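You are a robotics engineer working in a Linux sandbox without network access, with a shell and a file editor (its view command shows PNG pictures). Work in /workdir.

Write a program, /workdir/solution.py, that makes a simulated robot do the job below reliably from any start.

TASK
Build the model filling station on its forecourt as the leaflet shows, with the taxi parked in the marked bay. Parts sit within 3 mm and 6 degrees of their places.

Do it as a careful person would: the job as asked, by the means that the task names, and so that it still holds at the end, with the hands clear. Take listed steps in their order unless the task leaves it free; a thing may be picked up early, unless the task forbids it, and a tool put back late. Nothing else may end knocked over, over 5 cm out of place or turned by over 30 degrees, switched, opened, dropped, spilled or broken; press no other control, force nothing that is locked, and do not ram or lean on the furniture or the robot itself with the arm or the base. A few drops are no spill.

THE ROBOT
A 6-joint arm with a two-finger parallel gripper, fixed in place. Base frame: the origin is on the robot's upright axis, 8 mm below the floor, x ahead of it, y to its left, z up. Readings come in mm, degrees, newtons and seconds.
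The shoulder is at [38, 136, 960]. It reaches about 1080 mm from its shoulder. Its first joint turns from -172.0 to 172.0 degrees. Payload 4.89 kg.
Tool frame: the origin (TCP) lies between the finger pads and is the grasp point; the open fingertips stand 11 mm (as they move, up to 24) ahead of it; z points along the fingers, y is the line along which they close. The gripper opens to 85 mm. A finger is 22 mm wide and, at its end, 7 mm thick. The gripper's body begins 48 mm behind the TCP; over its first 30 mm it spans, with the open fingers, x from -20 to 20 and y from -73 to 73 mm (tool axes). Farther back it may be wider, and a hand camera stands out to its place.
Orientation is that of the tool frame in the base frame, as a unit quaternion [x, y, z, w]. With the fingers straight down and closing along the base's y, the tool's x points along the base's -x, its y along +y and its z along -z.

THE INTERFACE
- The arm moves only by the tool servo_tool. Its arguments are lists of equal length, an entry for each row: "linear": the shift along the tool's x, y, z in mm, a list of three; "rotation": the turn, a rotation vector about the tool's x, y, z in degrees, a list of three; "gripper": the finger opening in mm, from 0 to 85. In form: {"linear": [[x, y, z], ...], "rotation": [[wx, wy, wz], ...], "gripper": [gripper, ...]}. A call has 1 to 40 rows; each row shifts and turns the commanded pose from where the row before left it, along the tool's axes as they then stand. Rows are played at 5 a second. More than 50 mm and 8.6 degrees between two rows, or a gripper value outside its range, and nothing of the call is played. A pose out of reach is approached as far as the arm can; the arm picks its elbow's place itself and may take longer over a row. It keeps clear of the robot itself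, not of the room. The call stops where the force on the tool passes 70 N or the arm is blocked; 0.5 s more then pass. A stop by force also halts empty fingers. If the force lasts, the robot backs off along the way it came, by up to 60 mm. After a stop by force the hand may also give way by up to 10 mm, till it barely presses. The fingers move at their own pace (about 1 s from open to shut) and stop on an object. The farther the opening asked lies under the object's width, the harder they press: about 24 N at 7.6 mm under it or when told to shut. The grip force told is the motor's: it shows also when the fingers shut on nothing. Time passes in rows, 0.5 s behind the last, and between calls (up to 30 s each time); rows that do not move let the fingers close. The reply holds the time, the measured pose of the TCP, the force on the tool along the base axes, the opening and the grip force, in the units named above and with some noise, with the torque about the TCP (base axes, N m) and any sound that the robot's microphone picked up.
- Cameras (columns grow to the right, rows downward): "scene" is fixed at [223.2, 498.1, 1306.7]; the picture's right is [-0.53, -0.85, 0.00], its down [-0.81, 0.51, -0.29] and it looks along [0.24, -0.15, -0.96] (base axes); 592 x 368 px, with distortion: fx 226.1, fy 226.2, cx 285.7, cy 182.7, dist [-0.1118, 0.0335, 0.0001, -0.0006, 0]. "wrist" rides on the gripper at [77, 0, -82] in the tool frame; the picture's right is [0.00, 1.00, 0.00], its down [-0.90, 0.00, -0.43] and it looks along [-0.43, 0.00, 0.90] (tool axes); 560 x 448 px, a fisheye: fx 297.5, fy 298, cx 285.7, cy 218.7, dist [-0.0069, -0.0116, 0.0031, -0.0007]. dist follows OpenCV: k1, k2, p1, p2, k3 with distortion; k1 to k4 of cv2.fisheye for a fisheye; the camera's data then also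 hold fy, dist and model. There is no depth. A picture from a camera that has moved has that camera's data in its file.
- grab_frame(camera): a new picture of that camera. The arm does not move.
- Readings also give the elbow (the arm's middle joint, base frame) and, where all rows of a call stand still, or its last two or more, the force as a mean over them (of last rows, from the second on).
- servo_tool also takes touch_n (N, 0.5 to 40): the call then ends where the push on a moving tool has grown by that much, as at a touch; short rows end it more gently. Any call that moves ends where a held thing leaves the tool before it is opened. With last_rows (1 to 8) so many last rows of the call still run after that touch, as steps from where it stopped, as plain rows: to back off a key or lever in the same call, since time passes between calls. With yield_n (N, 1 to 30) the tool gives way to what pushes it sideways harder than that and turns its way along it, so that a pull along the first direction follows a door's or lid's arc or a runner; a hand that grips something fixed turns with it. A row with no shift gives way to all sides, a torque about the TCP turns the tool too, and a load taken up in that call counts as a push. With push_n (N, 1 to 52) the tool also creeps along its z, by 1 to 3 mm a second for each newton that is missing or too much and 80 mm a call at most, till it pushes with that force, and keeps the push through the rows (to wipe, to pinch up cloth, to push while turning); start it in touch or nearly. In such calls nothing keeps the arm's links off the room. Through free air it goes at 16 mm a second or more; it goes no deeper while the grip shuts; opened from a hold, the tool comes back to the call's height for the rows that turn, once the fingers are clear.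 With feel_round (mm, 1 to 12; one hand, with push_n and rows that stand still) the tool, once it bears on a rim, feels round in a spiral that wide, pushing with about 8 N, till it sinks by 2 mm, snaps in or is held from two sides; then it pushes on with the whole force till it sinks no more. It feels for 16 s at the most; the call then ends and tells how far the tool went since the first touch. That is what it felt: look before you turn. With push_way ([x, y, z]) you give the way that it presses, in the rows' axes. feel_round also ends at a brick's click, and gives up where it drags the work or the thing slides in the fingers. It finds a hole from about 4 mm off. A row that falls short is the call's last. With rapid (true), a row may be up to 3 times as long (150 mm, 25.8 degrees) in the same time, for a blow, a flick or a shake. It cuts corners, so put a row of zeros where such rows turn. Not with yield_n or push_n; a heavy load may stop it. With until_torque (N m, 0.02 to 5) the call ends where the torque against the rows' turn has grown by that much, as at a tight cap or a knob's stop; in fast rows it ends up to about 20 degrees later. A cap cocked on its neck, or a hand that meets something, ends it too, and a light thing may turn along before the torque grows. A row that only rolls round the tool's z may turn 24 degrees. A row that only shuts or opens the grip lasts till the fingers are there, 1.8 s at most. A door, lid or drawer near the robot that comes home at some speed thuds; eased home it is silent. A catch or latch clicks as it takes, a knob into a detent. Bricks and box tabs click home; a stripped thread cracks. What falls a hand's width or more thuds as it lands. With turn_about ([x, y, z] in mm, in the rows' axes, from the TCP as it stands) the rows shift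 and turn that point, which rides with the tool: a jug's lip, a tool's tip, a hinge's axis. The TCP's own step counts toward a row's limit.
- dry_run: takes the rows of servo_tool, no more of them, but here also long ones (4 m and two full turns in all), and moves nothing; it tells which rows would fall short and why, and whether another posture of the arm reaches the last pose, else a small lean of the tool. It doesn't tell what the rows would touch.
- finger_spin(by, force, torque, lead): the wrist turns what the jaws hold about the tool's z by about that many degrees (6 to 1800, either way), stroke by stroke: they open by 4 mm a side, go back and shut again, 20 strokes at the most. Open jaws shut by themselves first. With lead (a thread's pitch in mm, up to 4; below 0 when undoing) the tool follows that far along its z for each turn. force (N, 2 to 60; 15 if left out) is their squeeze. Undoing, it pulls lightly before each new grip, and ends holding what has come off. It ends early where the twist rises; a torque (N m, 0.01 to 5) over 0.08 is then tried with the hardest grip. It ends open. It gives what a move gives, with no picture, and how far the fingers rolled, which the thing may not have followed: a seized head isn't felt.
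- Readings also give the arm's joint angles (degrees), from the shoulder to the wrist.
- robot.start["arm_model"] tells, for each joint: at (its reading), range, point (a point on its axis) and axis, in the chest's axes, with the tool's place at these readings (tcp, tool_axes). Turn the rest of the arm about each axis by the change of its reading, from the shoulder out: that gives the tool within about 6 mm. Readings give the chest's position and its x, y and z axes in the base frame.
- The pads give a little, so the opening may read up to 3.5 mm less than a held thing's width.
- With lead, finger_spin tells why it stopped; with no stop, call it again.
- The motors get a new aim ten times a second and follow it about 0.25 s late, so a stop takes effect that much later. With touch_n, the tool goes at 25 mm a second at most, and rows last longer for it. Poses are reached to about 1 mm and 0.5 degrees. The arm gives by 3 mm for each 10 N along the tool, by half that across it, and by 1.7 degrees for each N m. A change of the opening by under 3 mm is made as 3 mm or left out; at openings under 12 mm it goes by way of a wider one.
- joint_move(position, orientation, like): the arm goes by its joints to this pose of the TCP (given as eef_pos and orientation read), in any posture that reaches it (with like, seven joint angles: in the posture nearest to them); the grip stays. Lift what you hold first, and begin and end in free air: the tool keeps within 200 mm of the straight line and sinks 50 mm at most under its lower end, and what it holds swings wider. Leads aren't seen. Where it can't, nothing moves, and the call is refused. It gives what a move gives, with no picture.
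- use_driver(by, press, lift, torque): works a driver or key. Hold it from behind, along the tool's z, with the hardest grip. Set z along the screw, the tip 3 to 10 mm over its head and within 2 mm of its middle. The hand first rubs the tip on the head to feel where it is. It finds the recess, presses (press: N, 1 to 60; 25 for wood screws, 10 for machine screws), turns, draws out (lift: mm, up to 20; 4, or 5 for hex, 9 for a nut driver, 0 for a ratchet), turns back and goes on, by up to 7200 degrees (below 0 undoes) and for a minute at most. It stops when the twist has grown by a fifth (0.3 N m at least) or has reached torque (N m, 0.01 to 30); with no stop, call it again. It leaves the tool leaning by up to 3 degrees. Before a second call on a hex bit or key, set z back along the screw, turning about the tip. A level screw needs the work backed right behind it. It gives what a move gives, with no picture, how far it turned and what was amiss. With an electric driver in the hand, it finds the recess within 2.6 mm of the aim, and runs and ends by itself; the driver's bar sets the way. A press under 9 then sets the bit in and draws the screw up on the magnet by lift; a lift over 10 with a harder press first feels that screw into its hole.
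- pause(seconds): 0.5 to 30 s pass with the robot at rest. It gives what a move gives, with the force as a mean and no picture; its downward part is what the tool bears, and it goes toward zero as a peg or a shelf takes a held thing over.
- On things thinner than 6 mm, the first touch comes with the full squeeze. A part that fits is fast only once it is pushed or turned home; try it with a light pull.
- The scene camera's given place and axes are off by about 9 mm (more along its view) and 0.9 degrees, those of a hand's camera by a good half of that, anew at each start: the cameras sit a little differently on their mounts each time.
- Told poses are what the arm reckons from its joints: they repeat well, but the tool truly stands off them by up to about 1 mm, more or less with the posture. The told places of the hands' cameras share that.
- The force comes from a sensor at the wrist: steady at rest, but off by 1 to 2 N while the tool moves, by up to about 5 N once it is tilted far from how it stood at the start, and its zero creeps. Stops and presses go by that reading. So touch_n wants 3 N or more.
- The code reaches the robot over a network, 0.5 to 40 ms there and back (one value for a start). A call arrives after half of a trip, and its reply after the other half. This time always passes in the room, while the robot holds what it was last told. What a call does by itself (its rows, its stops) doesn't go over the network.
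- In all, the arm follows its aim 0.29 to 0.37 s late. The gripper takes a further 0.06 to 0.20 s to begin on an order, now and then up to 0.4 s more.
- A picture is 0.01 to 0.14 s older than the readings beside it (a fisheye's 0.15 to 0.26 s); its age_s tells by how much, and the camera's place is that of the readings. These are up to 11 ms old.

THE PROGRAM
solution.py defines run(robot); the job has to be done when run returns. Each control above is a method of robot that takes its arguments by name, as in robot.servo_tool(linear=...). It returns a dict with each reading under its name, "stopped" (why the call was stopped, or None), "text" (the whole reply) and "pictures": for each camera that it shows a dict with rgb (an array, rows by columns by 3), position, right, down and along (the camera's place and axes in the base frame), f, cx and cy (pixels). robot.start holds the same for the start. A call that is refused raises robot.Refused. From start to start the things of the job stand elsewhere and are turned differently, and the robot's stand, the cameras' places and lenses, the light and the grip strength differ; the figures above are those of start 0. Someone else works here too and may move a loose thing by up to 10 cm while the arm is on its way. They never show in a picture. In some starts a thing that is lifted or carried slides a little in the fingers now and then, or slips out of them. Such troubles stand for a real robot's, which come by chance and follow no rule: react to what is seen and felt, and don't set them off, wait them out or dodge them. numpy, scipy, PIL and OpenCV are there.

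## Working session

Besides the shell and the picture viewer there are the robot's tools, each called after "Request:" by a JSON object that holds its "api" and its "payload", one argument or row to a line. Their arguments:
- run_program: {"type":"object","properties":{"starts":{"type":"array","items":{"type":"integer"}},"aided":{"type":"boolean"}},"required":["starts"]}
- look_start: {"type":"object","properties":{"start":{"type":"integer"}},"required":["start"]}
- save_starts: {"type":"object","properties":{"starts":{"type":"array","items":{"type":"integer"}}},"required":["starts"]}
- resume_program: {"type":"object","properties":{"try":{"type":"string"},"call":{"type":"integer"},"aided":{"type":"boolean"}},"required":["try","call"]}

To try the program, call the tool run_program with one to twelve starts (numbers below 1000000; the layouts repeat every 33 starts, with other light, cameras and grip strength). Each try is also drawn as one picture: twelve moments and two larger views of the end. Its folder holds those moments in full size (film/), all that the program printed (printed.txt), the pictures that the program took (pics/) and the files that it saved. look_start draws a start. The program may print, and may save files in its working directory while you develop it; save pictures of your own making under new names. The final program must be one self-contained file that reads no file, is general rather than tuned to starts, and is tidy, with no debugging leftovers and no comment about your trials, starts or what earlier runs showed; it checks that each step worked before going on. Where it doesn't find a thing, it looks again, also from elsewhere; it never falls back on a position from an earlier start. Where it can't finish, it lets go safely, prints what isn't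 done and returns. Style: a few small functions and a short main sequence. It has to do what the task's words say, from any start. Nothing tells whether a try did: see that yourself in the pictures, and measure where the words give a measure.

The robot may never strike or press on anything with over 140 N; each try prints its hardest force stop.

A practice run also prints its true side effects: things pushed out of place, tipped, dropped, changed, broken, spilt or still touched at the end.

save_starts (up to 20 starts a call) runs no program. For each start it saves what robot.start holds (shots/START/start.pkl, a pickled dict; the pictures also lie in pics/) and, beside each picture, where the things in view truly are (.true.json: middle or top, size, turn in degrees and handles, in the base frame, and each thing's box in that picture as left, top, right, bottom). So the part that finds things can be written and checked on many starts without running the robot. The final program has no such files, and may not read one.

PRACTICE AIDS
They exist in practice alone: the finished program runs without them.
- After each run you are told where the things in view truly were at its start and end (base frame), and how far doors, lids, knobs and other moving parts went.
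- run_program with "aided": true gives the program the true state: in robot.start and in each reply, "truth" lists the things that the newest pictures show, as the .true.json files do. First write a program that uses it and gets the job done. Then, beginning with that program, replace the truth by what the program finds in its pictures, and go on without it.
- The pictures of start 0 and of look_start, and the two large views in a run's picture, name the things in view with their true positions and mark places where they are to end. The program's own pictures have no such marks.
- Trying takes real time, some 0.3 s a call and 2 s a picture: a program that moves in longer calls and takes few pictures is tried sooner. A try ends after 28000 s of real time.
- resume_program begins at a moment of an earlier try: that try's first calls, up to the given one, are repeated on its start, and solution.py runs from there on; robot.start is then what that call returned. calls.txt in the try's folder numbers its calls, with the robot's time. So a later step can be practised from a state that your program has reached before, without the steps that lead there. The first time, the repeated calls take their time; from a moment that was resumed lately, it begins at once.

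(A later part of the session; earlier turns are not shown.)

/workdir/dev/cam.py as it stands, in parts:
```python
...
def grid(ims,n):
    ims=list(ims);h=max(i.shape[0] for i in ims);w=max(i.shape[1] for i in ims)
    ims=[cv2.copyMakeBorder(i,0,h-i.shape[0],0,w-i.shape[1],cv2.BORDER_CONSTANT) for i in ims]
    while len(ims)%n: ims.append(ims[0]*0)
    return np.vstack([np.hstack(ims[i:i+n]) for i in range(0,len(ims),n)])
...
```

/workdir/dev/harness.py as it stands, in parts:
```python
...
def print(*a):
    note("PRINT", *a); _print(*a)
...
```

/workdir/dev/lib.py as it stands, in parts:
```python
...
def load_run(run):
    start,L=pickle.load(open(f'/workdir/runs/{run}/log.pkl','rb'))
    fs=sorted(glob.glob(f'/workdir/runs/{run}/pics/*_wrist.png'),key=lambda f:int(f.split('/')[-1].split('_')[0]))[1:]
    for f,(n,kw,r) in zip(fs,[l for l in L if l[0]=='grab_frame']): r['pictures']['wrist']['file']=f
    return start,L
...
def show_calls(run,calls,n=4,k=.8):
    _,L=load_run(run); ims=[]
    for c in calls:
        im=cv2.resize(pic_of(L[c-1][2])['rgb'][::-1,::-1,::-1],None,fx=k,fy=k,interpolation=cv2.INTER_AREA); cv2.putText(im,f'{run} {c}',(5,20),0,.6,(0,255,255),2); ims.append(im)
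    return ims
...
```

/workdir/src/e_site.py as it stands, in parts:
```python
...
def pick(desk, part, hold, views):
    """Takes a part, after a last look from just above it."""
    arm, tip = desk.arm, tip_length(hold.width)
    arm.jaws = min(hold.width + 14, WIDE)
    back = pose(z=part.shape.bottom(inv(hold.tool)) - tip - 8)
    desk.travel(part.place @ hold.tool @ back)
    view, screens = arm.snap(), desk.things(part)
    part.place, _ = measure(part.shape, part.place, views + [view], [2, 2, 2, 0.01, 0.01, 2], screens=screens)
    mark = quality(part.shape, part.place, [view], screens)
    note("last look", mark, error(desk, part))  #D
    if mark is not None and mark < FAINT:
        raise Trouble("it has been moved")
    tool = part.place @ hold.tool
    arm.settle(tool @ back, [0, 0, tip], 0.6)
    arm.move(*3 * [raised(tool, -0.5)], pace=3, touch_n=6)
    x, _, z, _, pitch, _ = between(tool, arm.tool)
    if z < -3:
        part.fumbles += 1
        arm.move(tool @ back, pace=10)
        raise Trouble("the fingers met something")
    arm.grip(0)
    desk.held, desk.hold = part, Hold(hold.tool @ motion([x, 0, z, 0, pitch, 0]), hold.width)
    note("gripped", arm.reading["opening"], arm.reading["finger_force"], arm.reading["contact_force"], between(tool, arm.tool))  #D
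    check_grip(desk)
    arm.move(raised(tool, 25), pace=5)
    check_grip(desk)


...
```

```bash
cd /workdir; cat > dev/s3.py <<'E'
import re,sys,glob
for f in sorted(glob.glob(f'/workdir/runs/{sys.argv[1]}/notes.txt')):
    out=[];on=False
    for l in open(f):
        w=l.split()
        if len(w)<2: continue
        if w[1]=='DROP': out.append(f"{w[0]}{' '.join(w[2:-2])[-11:]} h{float(w[-2]):.0f}"+('C' if float(w[-1]) else '')); on=True
        if w[1]=='inspect' and on: out[-1]+=' t'+w[-1]; on=False
    print(f.split('/')[-2],' | '.join(out))
E
python3 dev/s3.py "012*"; show(){ awk "/DROP $2/{f=1} /FAILED the $2/{f=0} f" runs/$1/notes.txt | grep -v "settled\|court \[" | cut -c1-135 | head -${3:-16}; echo; }; show 012_start71 "right short wall" 12; show 012_start71 roof 8; show 012_start72 taxi 12; show 012_start75 "pump island" 30;  show 012_start75 taxi 6; show 012_start77 "pole sign" 8; show 012_start80 "window wall" 24
```

```text
012_start66 [63]pump island h25 t0 | [114]green pump h68 t0 | [163]yellow pump h101 t0 | [216]left column h19C t0 | [269]ight column h21 t0 | [322]canopy h108 t0 | [371]pole sign h103 t0 | [423]taxi h79 t0
012_start67 [70]hop counter h57 t0 | [121]window wall h72C t90 | [195]long wall h89 t0 | [246] short wall h45 t20 | [303] short wall h93 t0 | [356]roof h101C t9
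012_start68 [69]hop counter h15 t90 | [154]window wall h45 t8 | [205]long wall h83 t8 | [259] short wall h101 t8 | [310] short wall h37 t8 | [378]roof h105 t0
012_start70 [63]hop counter h59 t0 | [112]window wall h11 t8 | [165]long wall h73 t8 | [215] short wall h106 t88 | [337] short wall h77 t8 | [388]roof h52 t0
012_start71 [61]hop counter h18C t90 | [134]window wall h79 t8 | [188]long wall h42 t0 | [248] short wall h32C t90 | [330] short wall h26C t94 | [395]roof h75C t154
012_start72 [70]pump island h41 t0 | [120]green pump h39 t90 | [176]yellow pump h32 t0 | [230]left column h97 t0 | [280]ight column h57 t0 | [356]canopy h89 t0 | [406]pole sign h87 t0 | [456]taxi h91C t153
012_start75 [69]pump island h38 t0 | [284]green pump h28 t90 | [339]yellow pump h23 t0 | [389]left column h101 t0 | [443]ight column h98C t0 | [493]canopy h35 t0 | [556]pole sign h23 t88 | [631]taxi h91C t0
012_start77 [72]pump island h86 t0 | [122]green pump h54C t0 | [171]yellow pump h46 t0 | [220]left column h92 t0 | [272]ight column h77 t0 | [341]canopy h14 t0 | [362]pole sign h31C t94 | [418]taxi h11 t0
012_start79 [69]hop counter h16 t0 | [120]window wall h73C t90 | [206]long wall h17 t0 | [257] short wall h82 t8 | [309] short wall h75 t8 | [359]roof h84 t0
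012_start80 [72]hop counter h107 t0 | [125]window wall h101C t23 | [275] short wall h20C t90 | [489] short wall h73C t90 | [530]roof h55 t10
[330] DROP right short wall 25.97 0.33
[332] PRINT right short wall: test drop
[341] searched 130 0.00 [0.6 0.6 0.6 0.6 0.6]
[341] inspect right short wall [0.6] err[-0.2 -0. -0.8] -69.0 mytilt 94 tilt 94
[347] searched 15 0.72 [0.03 0.02 0.02 0.01 0.01]
[347] inspect right short wall [0.72] err[-0.6 0.1 -0.3] -69.0 mytilt 94 tilt 94
[347] plan False 55 [-3.73 46.79 37.59] [ 8.54 -48.27 18.74]
[350] last look 0.96 err[-0.4 0.2 -0.5] -69.0 mytilt 94 tilt 94
[354] PRINT right short wall: the fingers met something
[360] searched 15 0.76 [0.08 0.03 0.03 0.02 0.02]
[360] inspect right short wall [0.76] err[ 0.1 -0.2 -0.2] -68.8 mytilt 94 tilt 94
[360] plan False 55 [-3.61 46.78 37.3 ] [ 8.57 -48.27 18.8 ]

[395] DROP roof 75.16 0.55
[397] PRINT roof: test drop
[406] searched 130 0.00 [0.23 0.23 0.23 0.22 0.22]
[406] inspect roof [0.23] err[ 1.9 0.2 -2.6] -0.3 mytilt 155 tilt 154
[412] searched 15 0.35 [0.04 0.04]
[412] inspect roof [0.35] err[ 0.1 -0.6 -1.9] -0.6 mytilt 155 tilt 154
[412] PRINT roof: there is no way to take it
[418] searched 15 0.35 [0.17 0.09]

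[456] DROP taxi 90.86 0.61
[458] PRINT taxi: test drop
[467] searched 130 0.01 [0.17 0.15 0.14 0.14 0.14]
[467] inspect taxi [0.17] err[ 1.4 -1. -0.6] -0.4 mytilt 153 tilt 153
[473] searched 130 0.24 [0.17 0.17 0.16 0.16 0.16]
[473] inspect taxi [0.24] err[ 1.5 -0.9 -0.4] 0.1 mytilt 153 tilt 153
[473] plan False 38 [ 24.21 -11.02 -48.12] [25.8 0.47 2.01]
[476] last look 0.21 err[ 1.3 -1. -0.5] 0.1 mytilt 153 tilt 153
[479] gripped 39.60 40.80 [-2.0, 0.0, -0.1] [ 0.03 0.15 1.28 0.02 0.16 -0.12]
[482] set down [-0.41 -0.38 3.13 0.09 -0.22 -0.22]
[490] searched 130 0.21 [0.16 0.16 0.16 0.16 0.16]
[490] inspect taxi [0.21] err[ 1.3 -0.4 1.8] 0.1 mytilt 153 tilt 158

[69] DROP pump island 38.22 0
[71] PRINT pump island: test drop
[80] searched 15 0.68 [0.67 0.67]
[80] inspect pump island [0.68] err[-1.7 0.2 -0.9] 0.3 mytilt 0 tilt 0
[80] plan True 30 [ -0.11 -0.14 101.07] [ 0. 0. 75.98]
[83] last look 0.63 err[-1.3 0.4 -1.2] 0.1 mytilt 0 tilt 0
[86] gripped 30.10 29.70 [0.3, 0.5, 1.8] [ 0.14 0.09 -0.66 -0.05 0.1 -0.12]
[90] load err[-0.5 0.2 0.2] -0.0 mytilt 0 tilt 0
[93] load err[-0.5 0.8 0.4] -0.0 mytilt 0 tilt 0
[96] probe [0 0] [ 0.07 -0.28 -1.46 -0.12 0.09 0.13] [-0.2, -0.2, 0.0] True
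[104] searched 130 0.25 [0.28 0.27 0.25 0.25 0.21]
[104] inspect pump island [0.28] err[ 25.3 -115.7 -7.8] -0.0 mytilt 180 tilt 0
[110] searched 130 0.23 [0.4 0.4 0.4 0.38 0.38]
[110] inspect pump island [0.4] err[16.8 26.4 6.1] -0.5 mytilt 90 tilt 0
[116] searched 130 0.00 [0.26 0.24 0.22 0.2 0.2 ]
[116] inspect pump island [0.26] err[147.8 -14.8 -2.3] -5.0 mytilt 138 tilt 0
[143] survey roof [0.68 0.68 0.68 0.68 0.68] err[-1.1 1.4 -0.9] -0.3 mytilt 0 tilt 0
[143] survey canopy [0.54 0.54 0.54 0.54 0.54] err[-0.6 0.6 -2.5] -0.4 mytilt 0 tilt 0
[143] survey pump island [0.18 0.18 0.15 0.14 0.11] None
[143] survey taxi [0.28 0.1 0.09 0.08 0.07] None
[143] survey window wall [0.32 0.32 0.17 0.14 0.13] None
[143] survey long wall [0.53 0.53 0.53 0.52 0.52] err[-1.1 1. -0.4] -0.3 mytilt 0 tilt 0
[143] survey pole sign [0.56 0.55 0.55 0.55 0.04] err[-0.9 0.7 -1. ] -1.2 mytilt 0 tilt 0
[143] survey left short wall [0.6 0.6 0.6 0.49 0.49] err[-1.7 1.7 -1.2] -0.5 mytilt 0 tilt 0
[143] survey right short wall [0.4 0.15 0.12 0.11 0.1 ] err[-0.4 1.5 -1. ] 0.2 mytilt 0 tilt 0
[143] survey left column [0.58 0.58 0.53 0.52 0.52] err[-1.9 0.4 -0.2] 6.5 mytilt 0 tilt 0
[143] survey right column [0.53 0.52 0.52 0.52 0.1 ] err[-1.9 0.5 -0.3] 2.8 mytilt 0 tilt 0
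[143] survey green pump [0.25 0.07 0.05 0.05 0.04] None
[143] survey yellow pump [0.31 0.31 0.11 0.08 0.07] None
[143] survey shop counter [0.53 0.53 0.53 0.12 0.12] err[-0.3 1.5 -2.4] 0.0 mytilt 0 tilt 0

[631] DROP taxi 91.35 0.11
[633] PRINT taxi: test drop
[642] searched 130 0.18 [0.38 0.37 0.37 0.36 0.36]
[642] inspect taxi [0.38] err[-1.4 1.4 -1.3] -0.5 mytilt 0 tilt 0
[642] PRINT taxi: there is no way to take it
[648] searched 15 0.43 [0.42 0.4 ]

[362] DROP pole sign 31.42 0.40
[364] PRINT pole sign: test drop
[373] searched 130 0.00 [0.4 0.4 0.4 0.38 0.38]
[373] inspect pole sign [0.4] err[0.4 0.5 0.2] -0.4 mytilt 94 tilt 94
[379] searched 15 0.45 [0.01]
[379] inspect pole sign [0.45] err[0.3 0.6 1.1] -0.3 mytilt 94 tilt 94
[379] PRINT pole sign: there is no way to take it
[385] searched 15 0.47 [0.03 0.02]

[125] DROP window wall 101.38 0.41
[127] PRINT window wall: test drop
[136] searched 130 0.00 [0.17 0.17 0.14 0.11 0.1 ]
[136] inspect window wall [0.17] err[ 15.1 -10.5 -29.9] 0.2 mytilt 90 tilt 23
[142] searched 130 0.20 [0.1 0.1 0.08 0.07 0.07]
[142] inspect window wall [0.2] err[ 12.4 -11.8 -25.5] 0.5 mytilt 90 tilt 23
[148] searched 130 0.13 [0.18 0.12 0.09 0.09 0.09]
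[148] inspect window wall [0.18] err[ 14.1 -10.7 -25.9] 0.4 mytilt 90 tilt 23
[175] survey roof [0.62 0.61 0.61 0.61 0.61] err[0.3 0.8 1.1] 0.3 mytilt 0 tilt 0
[175] survey canopy [0.75 0.75 0.75 0.75 0.75] err[0.4 0.5 1.3] 0.0 mytilt 0 tilt 0
[175] survey pump island [0.79 0.79 0.79 0.79 0.79] err[0.1 0.6 1.3] 0.1 mytilt 0 tilt 0
[175] survey taxi [0.49 0.48 0.48 0.26 0.1 ] err[ 0. -0.3 2.3] -0.1 mytilt 0 tilt 0
[175] survey window wall [0.18 0.18 0.13 0.11 0.11] None
[175] survey long wall [0.28 0.27 0.26 0.26 0.25] None
[175] survey pole sign [0.64 0.08 0.05 0.05 0.03] err[-0.3 0.4 0.7] 0.3 mytilt 0 tilt 0
[175] survey left short wall [0.65 0.65 0.65 0.58 0.58] err[ 0.7 -0.1 0.7] -0.1 mytilt 0 tilt 0
[175] survey right short wall [0.58 0.58 0.28 0.22 0.22] err[-0.2 -0.3 0.8] 0.3 mytilt 0 tilt 0
[175] survey left column [0.62 0.62 0.62 0.57 0.54] err[ 0.2 -0.4 1.5] 2.5 mytilt 0 tilt 0
[175] survey right column [0.61 0.57 0.54 0.15 0.15] err[ 0.1 -0.5 1.5] 0.3 mytilt 0 tilt 0
[175] survey green pump [0.49 0.49 0.07 0.06 0.06] err[0.4 0.7 0.9] 0.6 mytilt 0 tilt 0
[175] survey yellow pump [0.48 0.47 0.06 0.05 0.05] err[-0.1 0.1 1.2] -0.2 mytilt 0 tilt 0
[175] survey window wall [0.13 0.11 0.11 0.1 0.09] None
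[175] survey long wall [0.26 0.26 0.25 0.21 0.18] err[-0.9 1.2 0.9] 0.3 mytilt 0 tilt 8
[175] survey window wall [0.47 0.2 0.17 0.16 0.16] err[0.7 0.6 1.4] -0.3 mytilt 22 tilt 23
```

```bash
cd /workdir && sh(){ awk -v a=$2 -v b=$3 '{n=substr($1,2)+0; if(n>=a&&n<=b)print}' runs/$1/notes.txt | grep -v "settled\|survey" | cut -c1-150; echo; }; sh 012_start72 290 325; sh 012_start77 305 345; sh 012_start77 392 418; sh 012_start80 176 275; cd dev; python3 - <<'E'
from lib import *
ims=show_calls('012_start71',[347,350,406])+show_calls('012_start72',[470])+show_calls('012_start75',[104,642])+show_calls('012_start77',[376,400])+show_calls('012_start80',[133,181,184,241])
cv2.imwrite('m.png',grid(ims,4))
E
```

```text
[291] searched 15 0.56 [0.57 0.55]
[291] inspect right column [0.56] err[1. 0.2 0.7] 1.6 mytilt 0 tilt 0
[291] plan True 11 [-0. -0. 2.78] [ -0. 0. -19.16]
[294] last look 0.46 err[1.2 0.1 0.8] 1.6 mytilt 0 tilt 0
[297] gripped 10.90 40.80 [-0.1, -0.2, 0.8] [-0.49 0.04 1.88 0.02 0.16 -0.02]
[299] stop: stopped in row 18: the held thing left the tool; the commanded pose is now the measured one [-0.4, -0.7, -0.8]
[299] PRINT right column: the arm was stopped on its way (stopped in row 18: the held thing left the tool; the commanded pose is now the measured one)
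[308] searched 130 -0.02 [0.51 0.51 0.48 0.48 0.19]
[308] inspect right column [0.51] err[ 0.4 -0.4 0.6] 3.4 mytilt 0 tilt 0
[314] searched 15 0.54 [0.56 0.56]
[314] inspect right column [0.54] err[ 0.4 -0.4 0.8] 3.1 mytilt 0 tilt 0
[314] plan True 11 [0. 0. 0.07] [-0. 0. -4.16]
[317] last look 0.62 err[ 0.4 -0.4 0.7] 2.9 mytilt 0 tilt 0
[321] gripped 10.90 40.90 [0.0, -0.6, 0.2] [ 0.58 -0.34 1.35 0.1 0.05 -0.01]
[325] court [ 0.52 -0.21 -0.07 0.04] 0.82
[325] load err[ 1.4 -0.8 -0. ] 3.3 mytilt 0 tilt 0

[308] searched 15 0.32 [0.27 0.17 0.14 0.13]
[308] inspect right column [0.32] err[1.1 0.1 1.9] 7.0 mytilt 0 tilt 0
[308] seat miss [-0.45 -0.29 0.74 0. 0. -0.15]
[314] searched 15 0.62 [0.55 0.55]
[314] inspect canopy [0.62] err[ 0.4 0.8 -1.3] 0.3 mytilt 0 tilt 0
[314] PRINT canopy: there is no way to take it
[320] searched 15 0.67 [0.64 0.64]
[320] inspect canopy [0.67] err[0.2 0.8 0.2] 0.3 mytilt 0 tilt 0
[320] PRINT canopy: there is no way to take it
[326] searched 15 0.65 [0.63 0.63]
[326] inspect canopy [0.65] err[0.4 0.5 0.4] 0.3 mytilt 0 tilt 0
[326] PRINT canopy: there is no way to take it
[332] searched 15 0.66 [0.66 0.66]
[332] inspect canopy [0.66] err[-0.2 -0.2 1.3] 0.3 mytilt 0 tilt 0
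[332] plan False 60 [ 10.98 -44.08 26.5 ] [ -5.91 -44.69 -14.08]
[335] last look 0.43 err[-0.2 -0. 1.4] 0.1 mytilt 0 tilt 0
[338] gripped 60.00 29.20 [0.7, -0.3, 0.8] [-0.02 -0.47 0.2 0.1 0.3 0.1 ]
[341] DROP canopy 14.12 0
[343] PRINT canopy: test drop

[397] searched 15 0.44 [0.44 0.44]
[397] inspect taxi [0.44] err[0.4 0.3 0.5] -0.2 mytilt 0 tilt 0
[397] plan True 38 [-0. -0. 48.81] [ 0. -0. 76.02]
[400] last look 0.55 err[0.4 0.3 0.9] 0.2 mytilt 0 tilt 0
[403] PRINT taxi: the fingers met something
[409] searched 15 0.43 [0.43 0.43]
[409] inspect taxi [0.43] err[0.5 0.8 0.8] -0.0 mytilt 0 tilt 0
[409] plan True 38 [-0. -0. 48.71] [ 0. -0. 76.02]
[412] last look 0.54 err[0.4 0.6 1.5] 0.2 mytilt 0 tilt 0
[415] gripped 38.40 29.60 [-0.3, -0.1, 1.4] [-0.48 -0.46 0.3 -0.25 -0.02 0.21]
[418] DROP taxi 11.36 0

[181] searched 15 0.55 [0.01]
[181] inspect window wall [0.55] err[ 1.1 0.5 -0.2] 0.0 mytilt 22 tilt 23
[181] plan True 5 [-21.14 5.3 -27.79] [-0.23 0.29 76.97]
[184] last look None err[0.9 0.5 0.1] -0.0 mytilt 22 tilt 23
[187] gripped 11.00 30.70 [1.6, -2.5, 2.7] [-0.06 -0.79 -0.16 0.59 0.1 0.19]
[187] PRINT window wall: it is not in the fingers
[196] searched 15 0.45 [0.06]
[196] inspect window wall [0.45] err[ 0.3 -0.3 0.6] 0.3 mytilt 21 tilt 21
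[196] plan True 5 [-20.84 5.06 -26.97] [-0.1 0.12 77.03]
[199] last look None err[ 0.2 -0.3 0.9] 0.2 mytilt 21 tilt 21
[202] gripped 10.60 30.30 [0.9, -2.0, -0.5] [ 0.18 0.01 0.47 0.23 -0.01 0.22]
[202] PRINT window wall: it is not in the fingers
[211] searched 15 0.51 [0.03]
[211] inspect window wall [0.51] err[0.6 0.1 0.1] -0.3 mytilt 21 tilt 23
[211] PRINT window wall: there is no way to take it
[211] PRINT FAILED the window wall could not be fitted
[217] searched 130 0.06 [0.13 0.11 0.11 0.11 0.1 ]
[217] inspect long wall [0.13] err[ 7.8 139.9 0.5] 82.0 mytilt 13 tilt 20
[223] searched 130 0.05 [0.49 0.43 0.32 0.23 0.21]
[223] inspect long wall [0.49] err[ 3.5 0. -0.1] 4.6 mytilt 22 tilt 20
[229] searched 130 0.29 [0.14 0.1 0.1 0.1 0.1 ]
[229] inspect long wall [0.29] err[ 1.8 0.3 -1.2] 2.9 mytilt 22 tilt 20
[229] plan False 5 [-36.62 -33.44 -35.53] [ -4.63 -38.68 -13.11]
[232] last look 0.07 err[ 1.4 0.2 -0.6] 2.7 mytilt 22 tilt 20
[232] PRINT long wall: it has been moved
[238] searched 130 0.30 [0.13 0.12 0.11 0.1 0.1 ]
[238] inspect long wall [0.3] err[ 2. 1. -1.2] 2.8 mytilt 22 tilt 20
[238] plan False 5 [-36.58 -33.47 -35.42] [ -4.63 -38.68 -13.11]
[241] last look 0.07 err[ 1.8 0.9 -0.8] 2.7 mytilt 22 tilt 20
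[241] PRINT long wall: it has been moved
[247] searched 15 0.34 [0.13 0.1 0.09]
[247] inspect long wall [0.34] err[ 0.2 -0.6 -0.2] 3.2 mytilt 22 tilt 20
[247] plan True 5 [-30.84 -20.05 -37.23] [ 17.67 -19.29 83.64]
[250] last look 0.10 err[ 0.3 -0.6 -0.2] 3.0 mytilt 22 tilt 20
[250] PRINT long wall: it has been moved
[256] searched 130 0.30 [0.14 0.11 0.1 0.1 0.1 ]
[256] inspect long wall [0.3] err[ 1.6 0.7 -0.4] 2.9 mytilt 22 tilt 20
[256] plan False 5 [-36.62 -33.43 -35.55] [ -4.63 -38.68 -13.11]
[259] last look 0.07 err[ 1.6 0.8 -0.3] 2.9 mytilt 22 tilt 20
[259] PRINT long wall: it has been moved
[259] PRINT FAILED the long wall could not be fitted
[265] searched 130 0.25 [0.69 0.69 0.69 0.69 0.69]
[265] inspect left short wall [0.69] err[0.5 0.6 0.1] 0.1 mytilt 0 tilt 0
[265] plan True 5 [ 0. 0. 57.12] [-0. -0. -9.22]
[268] last look 0.47 err[ 0.6 0.6 -0.1] 0.1 mytilt 0 tilt 0
[271] gripped 4.90 27.90 [0.2, 0.0, 0.3] [ 0.07 0.25 0.83 0.15 0.06 -0.13]
[275] DROP left short wall 19.71 0.62
```

View /workdir/dev/m.png

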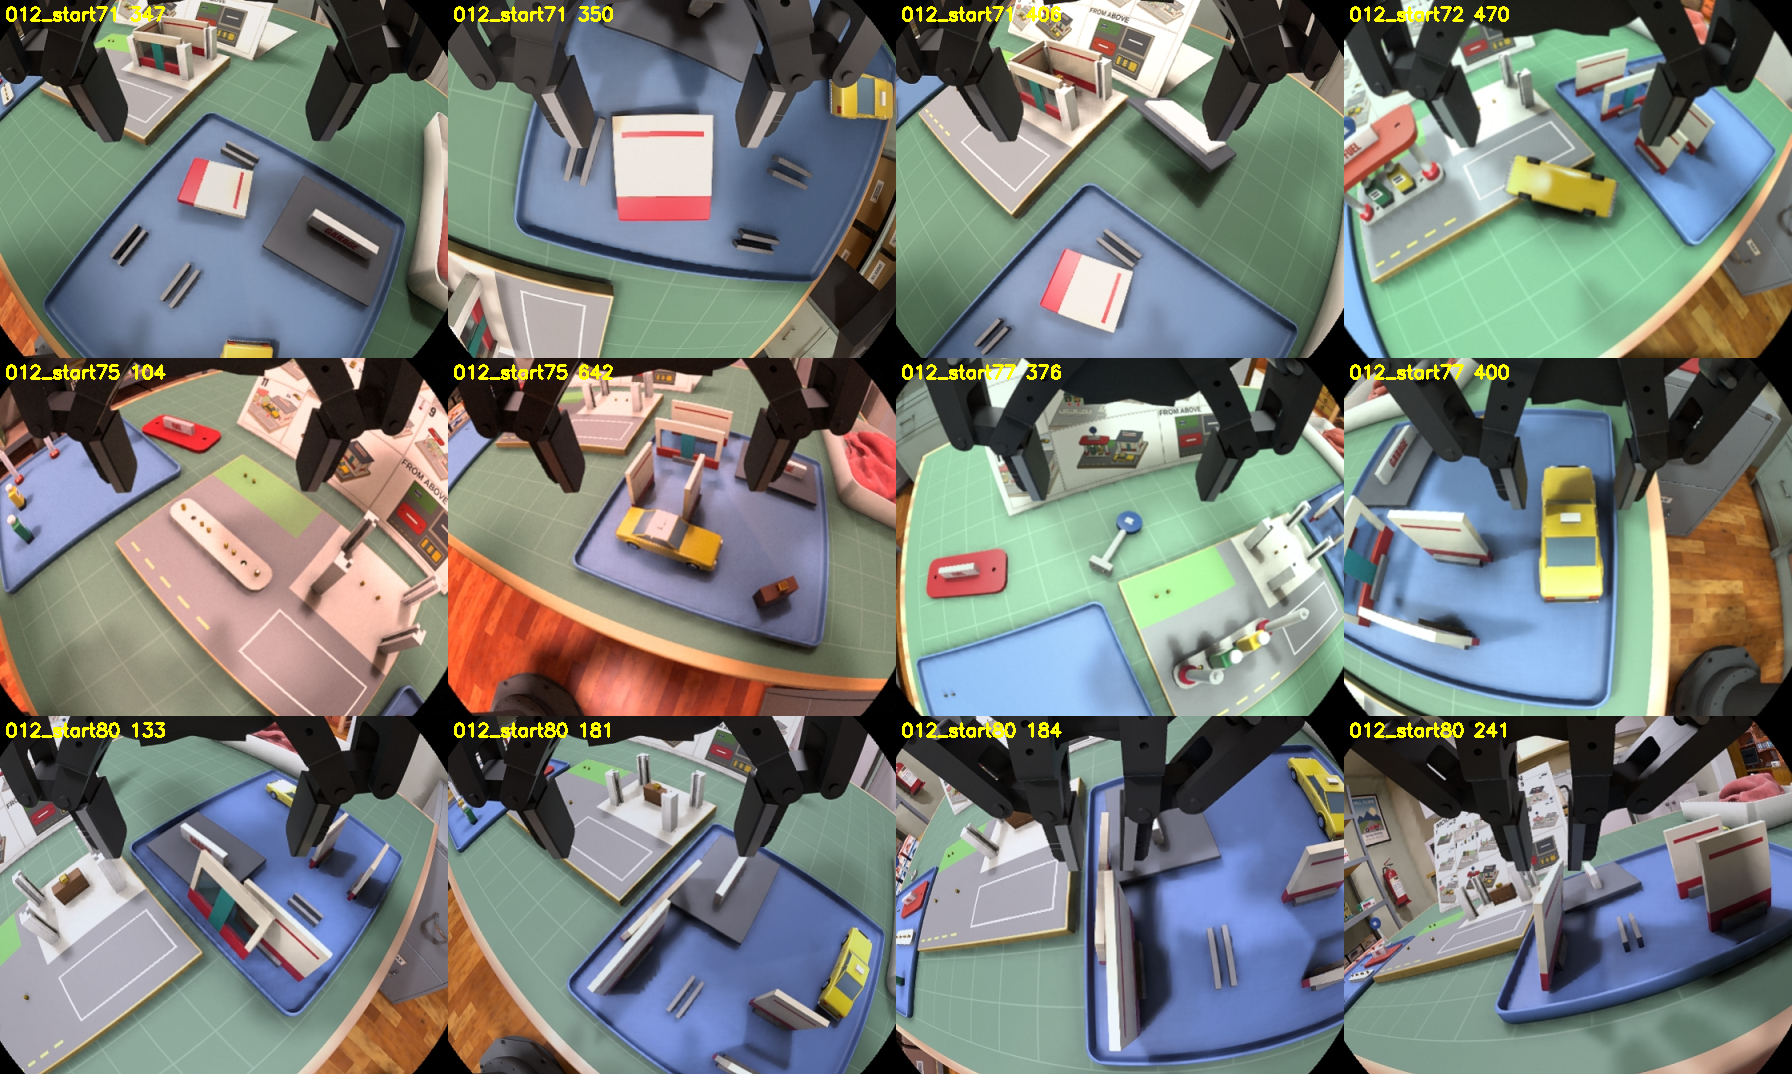

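```bash
cd /workdir/dev; python3 - <<'E'
from lib import *
for run,c in (('012_start72',299),('011_start42',275),('011_start42',459),('011_start3',252),('011_start48',501)):
    st,L=load_run(run)
    print(run,[(L[i][0],L[i][2]['t'],L[i][2]['eef_pos'],L[i][2]['opening']) for i in range(c-3,c+1)])
    print('   ',L[c-1][2]['text'][-300:].replace('\n',' | '))
st,L=load_run('012_start77')
for i in range(400,403): print(L[i][2]['eef_pos'],L[i][2]['contact_force'],L[i][2]['stopped'],L[i][2]['opening'])
print([t for t in L[399][2]['truth'] if 'taxi' in t['name']])
E
```

```text
012_start72 [('servo_tool', 565.1, [105.3, 757.6, 811.1], 10.9), ('servo_tool', 566.9, [105.3, 757.4, 836.3], 10.9), ('servo_tool', 571.0, [477.7, 640.1, 940.1], 0.0), ('servo_tool', 572.2, [477.4, 640.1, 940.0], 0.0)]
    ] | elbow: [243.0, 205.2, 1285.0] | joints allow a turn about the tool's z of: [190.0, -150.0] | chest position: [-0.0, 0.2, 960.0] | chest axes: [[1.0, -0.0001, 0.0], [0.0001, 1.0, 0.0], [0.0, 0.0, 1.0]] | heard: thud | stopped in row 18: the held thing left the tool; the commanded pose is now the measured one
011_start42 [('servo_tool', 501.1, [409.7, 574.6, 765.0], 30.0), ('servo_tool', 502.9, [409.8, 574.6, 790.1], 30.0), ('servo_tool', 504.6, [460.9, 554.4, 896.8], 0.0), ('servo_tool', 505.8, [461.2, 554.3, 896.7], 0.0)]
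    6] | elbow: [219.9, 156.9, 1320.9] | joints allow a turn about the tool's z of: [80.0, -270.0] | chest position: [-0.1, -0.0, 960.0] | chest axes: [[1.0, 0.0002, 0.0], [-0.0002, 1.0, 0.0], [0.0, 0.0, 1.0]] | heard: thud | stopped in row 7: the held thing left the tool; the commanded pose is now the measured one
011_start42 [('servo_tool', 866.8, [699.5, 355.1, 775.9], 30.0), ('servo_tool', 868.6, [699.2, 355.4, 801.6], 30.0), ('servo_tool', 871.9, [533.3, 292.2, 792.8], 0.0), ('servo_tool', 873.1, [533.2, 292.2, 793.0], 0.0)]
    6, 140.4, 90.3, 9.6] | elbow: [242.1, 66.0, 1339.3] | joints allow a turn about the tool's z of: [160.0, -180.0] | chest position: [-0.0, -0.0, 960.0] | chest axes: [[1.0, 0.0, 0.0], [0.0, 1.0, 0.0], [0.0, 0.0, 1.0]] | stopped in row 13: the held thing left the tool; the commanded pose is now the measured one
011_start3 [('servo_tool', 469.4, [378.0, 678.4, 763.4], 30.1), ('servo_tool', 471.1, [377.8, 678.0, 787.5], 30.1), ('servo_tool', 472.6, [391.8, 671.8, 894.9], 0.0), ('servo_tool', 473.8, [392.0, 671.7, 894.9], 0.0)]
     -69.5] | elbow: [218.0, 224.0, 1285.1] | joints allow a turn about the tool's z of: [240.0, -100.0] | chest position: [-0.1, 0.0, 960.0] | chest axes: [[1.0, 0.0002, 0.0001], [-0.0002, 1.0, 0.0], [-0.0001, 0.0, 1.0]] | stopped in row 5: the held thing left the tool; the commanded pose is now the measured one
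011_start48 [('servo_tool', 942.6, [734.0, 221.8, 771.0], 52.4), ('servo_tool', 944.5, [734.0, 221.8, 771.2], 38.0), ('servo_tool', 946.9, [734.0, 221.9, 796.0], 31.2), ('servo_tool', 948.1, [734.0, 221.9, 796.0], 31.2)]
    orque: [-0.12, 0.0, 0.0] | opening: 31.2 | finger_force: 30.2 | joint angles: [7.4, 42.1, 0.0, 85.2, 127.3, 90.1, 57.7] | elbow: [341.0, 43.1, 1276.1] | joints allow a turn about the tool's z of: [110.0, -230.0] | chest position: [0.1, -0.1, 960.0] | chest axes: [[1.0, 0.0, 0.0], [0.0, 1.0, 0.0], [0.0, 0.0, 1.0]]
[741.5, 189.4, 803.7] [-0.4, 0.2, 0.2] None 52.4
[742.0, 189.4, 767.9] [-0.6, -0.4, 2.0] stopped in row 15: the force on the tool changed by as much as was asked; the commanded pose now lies on the row's line, as far along as the tool got 52.4
[742.1, 189.4, 803.5] [-0.5, 0.1, -0.5] None 52.4
[{'name': 'model taxi', 'centre': [741.0, 190.0, 755.0], 'size': [105.0, 40.0, 35.0], 'yaw': -44.0, 'tilt': 0, 'foot_top_z': [737.0, 772.0]}]
```

```bash
cd /workdir && ls && wc -l src/*.py && cat build.sh && cat src/a_geometry.py src/b_models.py
```

```text
build.sh
dev
pics
runs
shots
solution.py
src
start0
  199 src/a_geometry.py
  101 src/b_models.py
  281 src/c_vision.py
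   90 src/d_arm.py
  483 src/e_site.py
 1154 total
#!/bin/bash
cd /workdir
if [ "$1" = final ]; then cat src/*.py | grep -v '#D$' > solution.py; else cat src/*.py dev/harness.py $1 > solution.py; fi
python3 -c "exec(open('solution.py').read())" && wc -l solution.py
"""Builds the model filling station and parks the taxi in its bay.

Every part is modelled as a few coloured convex solids. The hand camera is calibrated on the
forecourt, parts are found by colour and measured by their edges, and each one is aimed by a
picture that shows both the held part and its place.
"""
from collections import namedtuple
from contextlib import suppress
from functools import lru_cache
from itertools import islice, product

import cv2
import numpy as np
from numpy.linalg import inv, norm
from scipy.ndimage import distance_transform_edt, rotate
from scipy.spatial import ConvexHull
from scipy.spatial.transform import Rotation


# ---------------------------------------------------------------- poses (mm, degrees, 4 x 4)

def frame(rotation, position):
    T = np.eye(4)
    T[:3, :3], T[:3, 3] = rotation.as_matrix(), position
    return T


def pose(x=0, y=0, z=0, yaw=0, pitch=0, roll=0):
    return frame(Rotation.from_euler("ZYX", [yaw, pitch, roll], degrees=True), [x, y, z])


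def motion(step):
    """The pose for a shift (first three numbers) and a rotation vector (last three)."""
    return frame(Rotation.from_rotvec(step[3:6], degrees=True), step[:3])


def between(a, b):
    """Shift and rotation vector that lead from pose a to pose b, in a's axes."""
    T = inv(a) @ b
    return np.r_[T[:3, 3], Rotation.from_matrix(T[:3, :3]).as_rotvec(degrees=True)]


def carry(T, points):
    return np.asarray(points) @ T[:3, :3].T + T[:3, 3]


def raised(T, height):
    return pose(z=height) @ T


def bearing(vector):
    return np.degrees(np.arctan2(vector[1], vector[0]))


def unit(vectors):
    return vectors / (norm(vectors, axis=-1, keepdims=True) + 1e-9)


def thinned(items, most):
    return items[np.linspace(0, len(items) - 1, min(most, len(items))).astype(int)]


# ---------------------------------------------------------------- shapes

# A typical RGB value, then the ranges of redness, yellowness and brightness (log ratios).
PALETTE = {
    "white": ((225, 225, 220), (-0.05, 0.08), (-0.07, 0.14), (4.7, 6.0)),
    "cream": ((205, 200, 180), (-0.03, 0.10), (-0.03, 0.22), (4.5, 6.0)),
    "label": ((170, 170, 170), (-0.15, 0.08), (-0.12, 0.25), (4.3, 6.0)),
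    "grey": ((175, 175, 175), (-0.04, 0.04), (-0.06, 0.06), (4.6, 5.6)),
    "slate": ((105, 108, 118), (-0.06, 0.02), (-0.13, 0.02), (4.2, 5.15)),
    "black": ((35, 35, 40), (-0.30, 0.40), (-0.40, 0.30), (0.0, 4.5)),
    "red": ((190, 55, 60), (0.16, 2.00), (0.00, 0.80), (3.7, 5.5)),
    "yellow": ((225, 210, 100), (-0.03, 0.20), (0.25, 2.00), (4.6, 6.0)),
    "brass": ((150, 125, 55), (0.02, 0.38), (0.15, 1.50), (4.0, 5.5)),
    "brown": ((115, 80, 55), (0.10, 0.42), (0.05, 0.60), (3.7, 5.15)),
    "green": ((35, 105, 70), (-1.00, -0.20), (-0.28, 0.15), (3.7, 4.75)),
    "lawn": ((170, 220, 140), (-0.35, -0.08), (0.17, 0.45), (4.8, 6.0)),
    "teal": ((40, 125, 135), (-1.20, -0.27), (-0.70, -0.10), (3.8, 5.1)),
    "navy": ((45, 65, 135), (-0.50, -0.10), (-1.20, -0.42), (3.8, 5.0)),
    "glass": ((110, 135, 150), (-0.25, 0.02), (-0.30, 0.10), (4.2, 5.3)),
    "ground": ((110, 155, 130), (-0.60, -0.14), (-0.70, 0.15), (4.3, 5.5)),
    "wood": ((190, 165, 110), (0.00, 0.20), (0.15, 0.60), (4.0, 5.5)),
}
COLOURS = list(PALETTE)
RGB = np.array([entry[0] for entry in PALETTE.values()], float)
MAT = (110, 155, 130)
BACKDROP, BEVELLED = -1, COLOURS.index("wood")


def block(colour, length, width, bottom, top, x=0, y=0, rounding=0):
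    """An upright prism with rounded corners, as (colour, corner points)."""
    arc = np.radians(np.linspace(0, 90, 1 if not rounding else 4 if rounding < 4 else 6))
    quarter = np.c_[length / 2 + rounding * (np.cos(arc) - 1), width / 2 + rounding * (np.sin(arc) - 1)]
    return colour, np.array([[x + sx * u, y + sy * v, z] for u, v in quarter
                             for sx, sy, z in product((-1, 1), (-1, 1), (bottom, top))])


def rod(colour, diameter, bottom, top, x=0, y=0):
    return block(colour, diameter, diameter, bottom, top, x, y, diameter / 2)


def wrap(*solids):
    """One convex solid round several."""
    return solids[0][0], np.vstack([corners for _, corners in solids])


def peg(diameter, bottom, top, x, y=0, colour="brass"):
    return wrap(rod(colour, diameter, bottom, top - 1.5, x, y), rod(colour, diameter - 2.5, bottom, top, x, y))


def hull_edges(hull, spacing):
    """Points along the true edges of a convex hull, each with its edge's direction."""
    found = []
    for i, k in product(range(len(hull.simplices)), range(3)):
        j = hull.neighbors[i, k]
        if j > i and hull.equations[i, :3] @ hull.equations[j, :3] < 0.9999:
            a, b = hull.points[np.delete(hull.simplices[i], k)]
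            count = max(1, round(norm(b - a) / spacing))
            found += [np.r_[a + (b - a) * (n + 0.5) / count, unit(b - a)] for n in range(count)]
    return found


class Shape:
    """A body made of coloured convex solids, which looks the same after a turn by period degrees."""

    def __init__(self, solids, spacing=3, period=180):
        self.period = period
        hulls = [ConvexHull(np.unique(corners.round(6), axis=0)) for _, corners in solids]
        planes = [np.unique(hull.equations.round(4), axis=0) for hull in hulls]
        counts = [len(p) for p in planes]
        self.planes = np.vstack(planes)
        self.first = np.cumsum([0] + counts[:-1])
        self.owner = np.repeat(np.arange(len(solids)), counts)
        self.colours = np.array([COLOURS.index(colour) for colour, _ in solids])
        self.corners = np.vstack([hull.points for hull in hulls])
        edges = np.array([edge for hull in hulls for edge in hull_edges(hull, spacing)])
        edges = edges[self.distance(edges[:, :3]) > -0.05]
        self.points, self.tangents = edges[:, :3], edges[:, 3:]
        self.middle = (self.corners.min(0) + self.corners.max(0)) / 2
        self.radius = norm(self.corners - self.middle, axis=1).max()

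    def bottom(self, place):
        """The height of the body's lowest point when it is at place."""
        return carry(place, self.corners)[:, 2].min()

    def distance(self, points):
        """About how far each point lies outside the body (below 0 inside)."""
        heights = points @ self.planes[:, :3].T + self.planes[:, 3]
        return np.maximum.reduceat(heights, self.first, axis=1).min(1)

    def cast(self, eye, points):
        """Follows sight lines through points: mm from each point to the hit, its colour and normal."""
        slope = unit(points - eye) @ self.planes[:, :3].T + 1e-12
        depth = -(self.planes[:, :3] @ eye + self.planes[:, 3]) / slope
        entering = np.where(slope < 0, depth, 0)
        near = np.maximum.reduceat(entering, self.first, axis=1)
        far = np.minimum.reduceat(np.where(slope > 0, depth, 1e6), self.first, axis=1)
        near[near >= far] = 1e6
        solid, hit = near.argmin(1), near.min(1)
        plane = (entering * (self.owner == solid[:, None])).argmax(1)
        return (hit - norm(points - eye, axis=1), np.where(hit < 1e6, self.colours[solid], BACKDROP),
                self.planes[plane, :3])

    def outline(self, eye, most=700):
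        """The edges that show from eye: points, directions across them, colours on both sides."""
        some = thinned(np.arange(len(self.points)), most)
        some = some[self.cast(eye, self.points[some])[0] > -0.3]
        points = self.points[some]
        across = unit(np.cross(self.tangents[some], points - eye))
        (d1, c1, n1), (d2, c2, n2) = (self.cast(eye, points + side * across) for side in (-0.04, 0.04))
        shows = (c1 != c2) | (c1 != BACKDROP) & ((abs(d1 - d2) > 4) | ((n1 * n2).sum(1) < 0.6))
        return points[shows], across[shows], c1[shows], c2[shows]

    def stencil(self, eye, most=110):
        """Points over the body and in a ring round it, each with a colour and the weight of seeing it."""
        sight = unit(self.middle - eye)
        sides = np.linalg.svd(self.corners - self.middle - np.outer((self.corners - self.middle) @ sight, sight),
                              full_matrices=False)[2][:2]
        spans = abs((self.corners - self.middle) @ sides.T).max(0) * 1.15 + 5
        pitch = np.sqrt(spans.prod() / 120)
        u, v = np.meshgrid(*(np.arange(-span, span, pitch) for span in spans))
        points = self.middle + np.c_[u.ravel(), v.ravel()] @ sides
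        depth, colours, _ = self.cast(eye, points)
        on = colours != BACKDROP
        gap, nearest = distance_transform_edt(~on.reshape(u.shape), return_indices=True)
        nearest = np.ravel_multi_index(nearest, u.shape).ravel()
        points, colours = points + unit(points - eye) * depth[nearest, None], colours[nearest]
        inner, ring = thinned(np.flatnonzero(on), most), thinned(np.flatnonzero((gap > 1) & (gap < 2.1)), most // 2)
        weights = np.bincount(colours[inner])[colours[inner]] ** -0.4
        chosen = np.r_[inner, ring]
        return points[chosen], colours[chosen], np.r_[weights / weights.sum(), np.full(len(ring), -0.6 / len(ring))]

    def resting(self, pitch, roll):
        """The pose in which the body comes to rest on z = 0, middle over the origin, after a tumble."""
        turn = pose(pitch=pitch, roll=roll) @ pose(*-self.middle)
        faces = ConvexHull(carry(turn, self.corners)).equations
        face = faces[(faces[:, 2] / faces[:, 3]).argmax()]
        return frame(Rotation.align_vectors([[0, 0, -1]], [face[:3]])[0], [0, 0, -face[3]]) @ turn


DECK = 16
SHOP_X, SHOP_Y = 78, 48
ISLAND_X, ISLAND_Y = -72, -22
BAY_X, BAY_Y = 75, -54


def post_solids(sx, sy):
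    """A corner post of the shop with its two slots."""
    return [block("white", length, width, DECK, 70, SHOP_X + sx * x, SHOP_Y + sy * y)
            for length, width, x, y in ((10, 10, 50, 33), (4, 4, 43, 36), (4, 4, 53, 26), (4, 4, 43, 26))]


def forecourt_solids():
    def paint(colour, length, width, x, y):
        return block(colour, length, width, DECK - 0.3, DECK + 0.01, x, y)

    solids = [wrap(block("wood", 300, 200, 1, DECK - 1), block("wood", 298.6, 198.6, 0, DECK)),
              block("grey", 298.6, 198.6, DECK - 0.3, DECK + 0.005),
              paint("lawn", 129.4, 57.4, -84.6, 70.6), paint("white", 141.4, 105.4, 78.6, 46.6)]
    solids += [paint("yellow", 14.5, 3.2, -128 + 26 * n, -85) for n in range(5)]
    for s in (-1, 1):
        solids += [paint("white", 121, 2.4, BAY_X, BAY_Y + 25.4 * s), paint("white", 2.4, 48.4, BAY_X + 59.3 * s, BAY_Y),
                   peg(5, DECK, DECK + 6, ISLAND_X + 35 * s, ISLAND_Y), peg(4, DECK, DECK + 6, SHOP_X + 12 * s, 52),
                   peg(4, DECK, DECK + 6, -110 + 7 * s, 68)]
        solids += post_solids(s, -1) + post_solids(s, 1)
    return solids


def wall_solids(length):
    return [block("red", length, 5, 0, 16), block("cream", length, 5, 16, 62),
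            block("red", length - 10, 5.02, 50, 53)]


def window_wall_solids():
    return [block("red", 89, 5, 0, 16), block("cream", 89, 5, 48, 62), block("teal", 18, 5.02, 0.1, 48),
            block("cream", 6.5, 5, 16, 48, -41.25), block("cream", 6.5, 5, 16, 48, 41.25)]


def island_solids():
    solids = [block("white", 128, 30, 0, 9, rounding=14)]
    for s in (-1, 1):
        solids += [rod("black", 5.8, 8, 9.01, 35 * s), peg(5, 9, 16, 51 * s), peg(4, 9, 15, 22 * s), peg(4, 9, 15, 12 * s)]
    return solids


def pump_solids(colour):
    return [wrap(block(colour, 19.4, 13.4, 7, 35, rounding=1.5), block(colour, 17, 11, 7, 37, rounding=1.5)),
            block("black", 19.4, 13.4, 0, 7, rounding=1.5), block("label", 14, 13.9, 21, 33),
            wrap(rod("white", 12, 42, 47), rod("white", 8, 39.4, 49.4))]


def sign_solids():
    colour, disc = rod("navy", 33.6, -3.9, 3.9)
    return [(colour, carry(pose(z=76.6, roll=90), disc)), block("white", 28, 20, 0, 7, rounding=3), rod("white", 7.6, 7, 61),
            rod("black", 4.8, 6, 7.01, -7), rod("black", 4.8, 6, 7.01, 7)]


def taxi_solids():
    return [wrap(block("yellow", 101, 38, 5.5, 16.5, -1, rounding=3), block("yellow", 94, 34, 5.5, 20.5, -2, rounding=3)),
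            wrap(block("glass", 50, 32, 19, 20.5, -9.5), block("glass", 22, 29, 19, 30.8, -8)),
            block("yellow", 23, 30.5, 30.8, 31.8, -8), block("white", 6, 12, 31.8, 35, -8),
            block("black", 10, 36, 0, 5.5, -31), block("black", 10, 36, 0, 5.5, 31)]


FORECOURT = Shape(forecourt_solids(), spacing=6, period=360)
COUNTER = Shape([block("brown", 40, 14, 0, 24), block("brass", 9, 7.5, 24, 30)], spacing=2)
LONG_WALL, SHORT_WALL = Shape(wall_solids(89), spacing=2), Shape(wall_solids(55), spacing=2)
WINDOW_WALL = Shape(window_wall_solids(), spacing=2)
ROOF = Shape([block("slate", 120, 86, 6, 10), block("slate", 90, 56, 0, 6), block("white", 72, 8, 10, 30)])
ISLAND = Shape(island_solids())
GREEN_PUMP, YELLOW_PUMP = Shape(pump_solids("green"), spacing=2), Shape(pump_solids("yellow"), spacing=2)
COLUMN = Shape([wrap(rod("red", 19.6, 0, 9), rod("red", 12, 0, 12)), rod("white", 11.4, 12, 74),
                peg(5, 74, 80, 0, colour="white")], period=15)
CANOPY = Shape([block("red", 136, 60, 0, 8, rounding=14), block("white", 60, 8, 8, 26),
                rod("black", 5.8, 7, 8.01, -51), rod("black", 5.8, 7, 8.01, 51)])
SIGN, TAXI = Shape(sign_solids()), Shape(taxi_solids(), period=360)


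def tip_length(opening):
    """How far the fingertips stand ahead of the TCP: the fingers swing on 57 mm links."""
    return np.sqrt(57.15 ** 2 - (opening / 2 - 5.5) ** 2) - 33


@lru_cache(maxsize=None)
def hand_shape(opening, margin=0, with_wrist=True):
    """The gripper in the tool frame, grown by a margin."""
    gap, tip = opening / 2, tip_length(opening)

    def slab(half_x, inner, outer, z, side):
        return block("black", 2 * (half_x + margin), outer - inner + 2 * margin, z - 0.1, z + margin, 0, side * (inner + outer) / 2)

    solids = [block("black", 72 + 2 * margin, 80, -100, -61 + margin)]
    for s in (-1, 1):
        solids += [wrap(slab(11, gap, gap + 7, tip, s), slab(11, gap, gap + 13, tip - 16, s), slab(11, gap, gap + 15, tip - 38, s)),
                   wrap(slab(14, gap + 2, gap + 20, tip - 38, s), slab(19, gap / 2, gap + 32, tip - 47, s),
                        slab(20, min(gap, 12), 68, -80, s))]
    if with_wrist:
        solids += [rod("black", 90, -290, -100), block("black", 60, 40, -115, -68, 65)]
    return Shape(solids, spacing=8)
```

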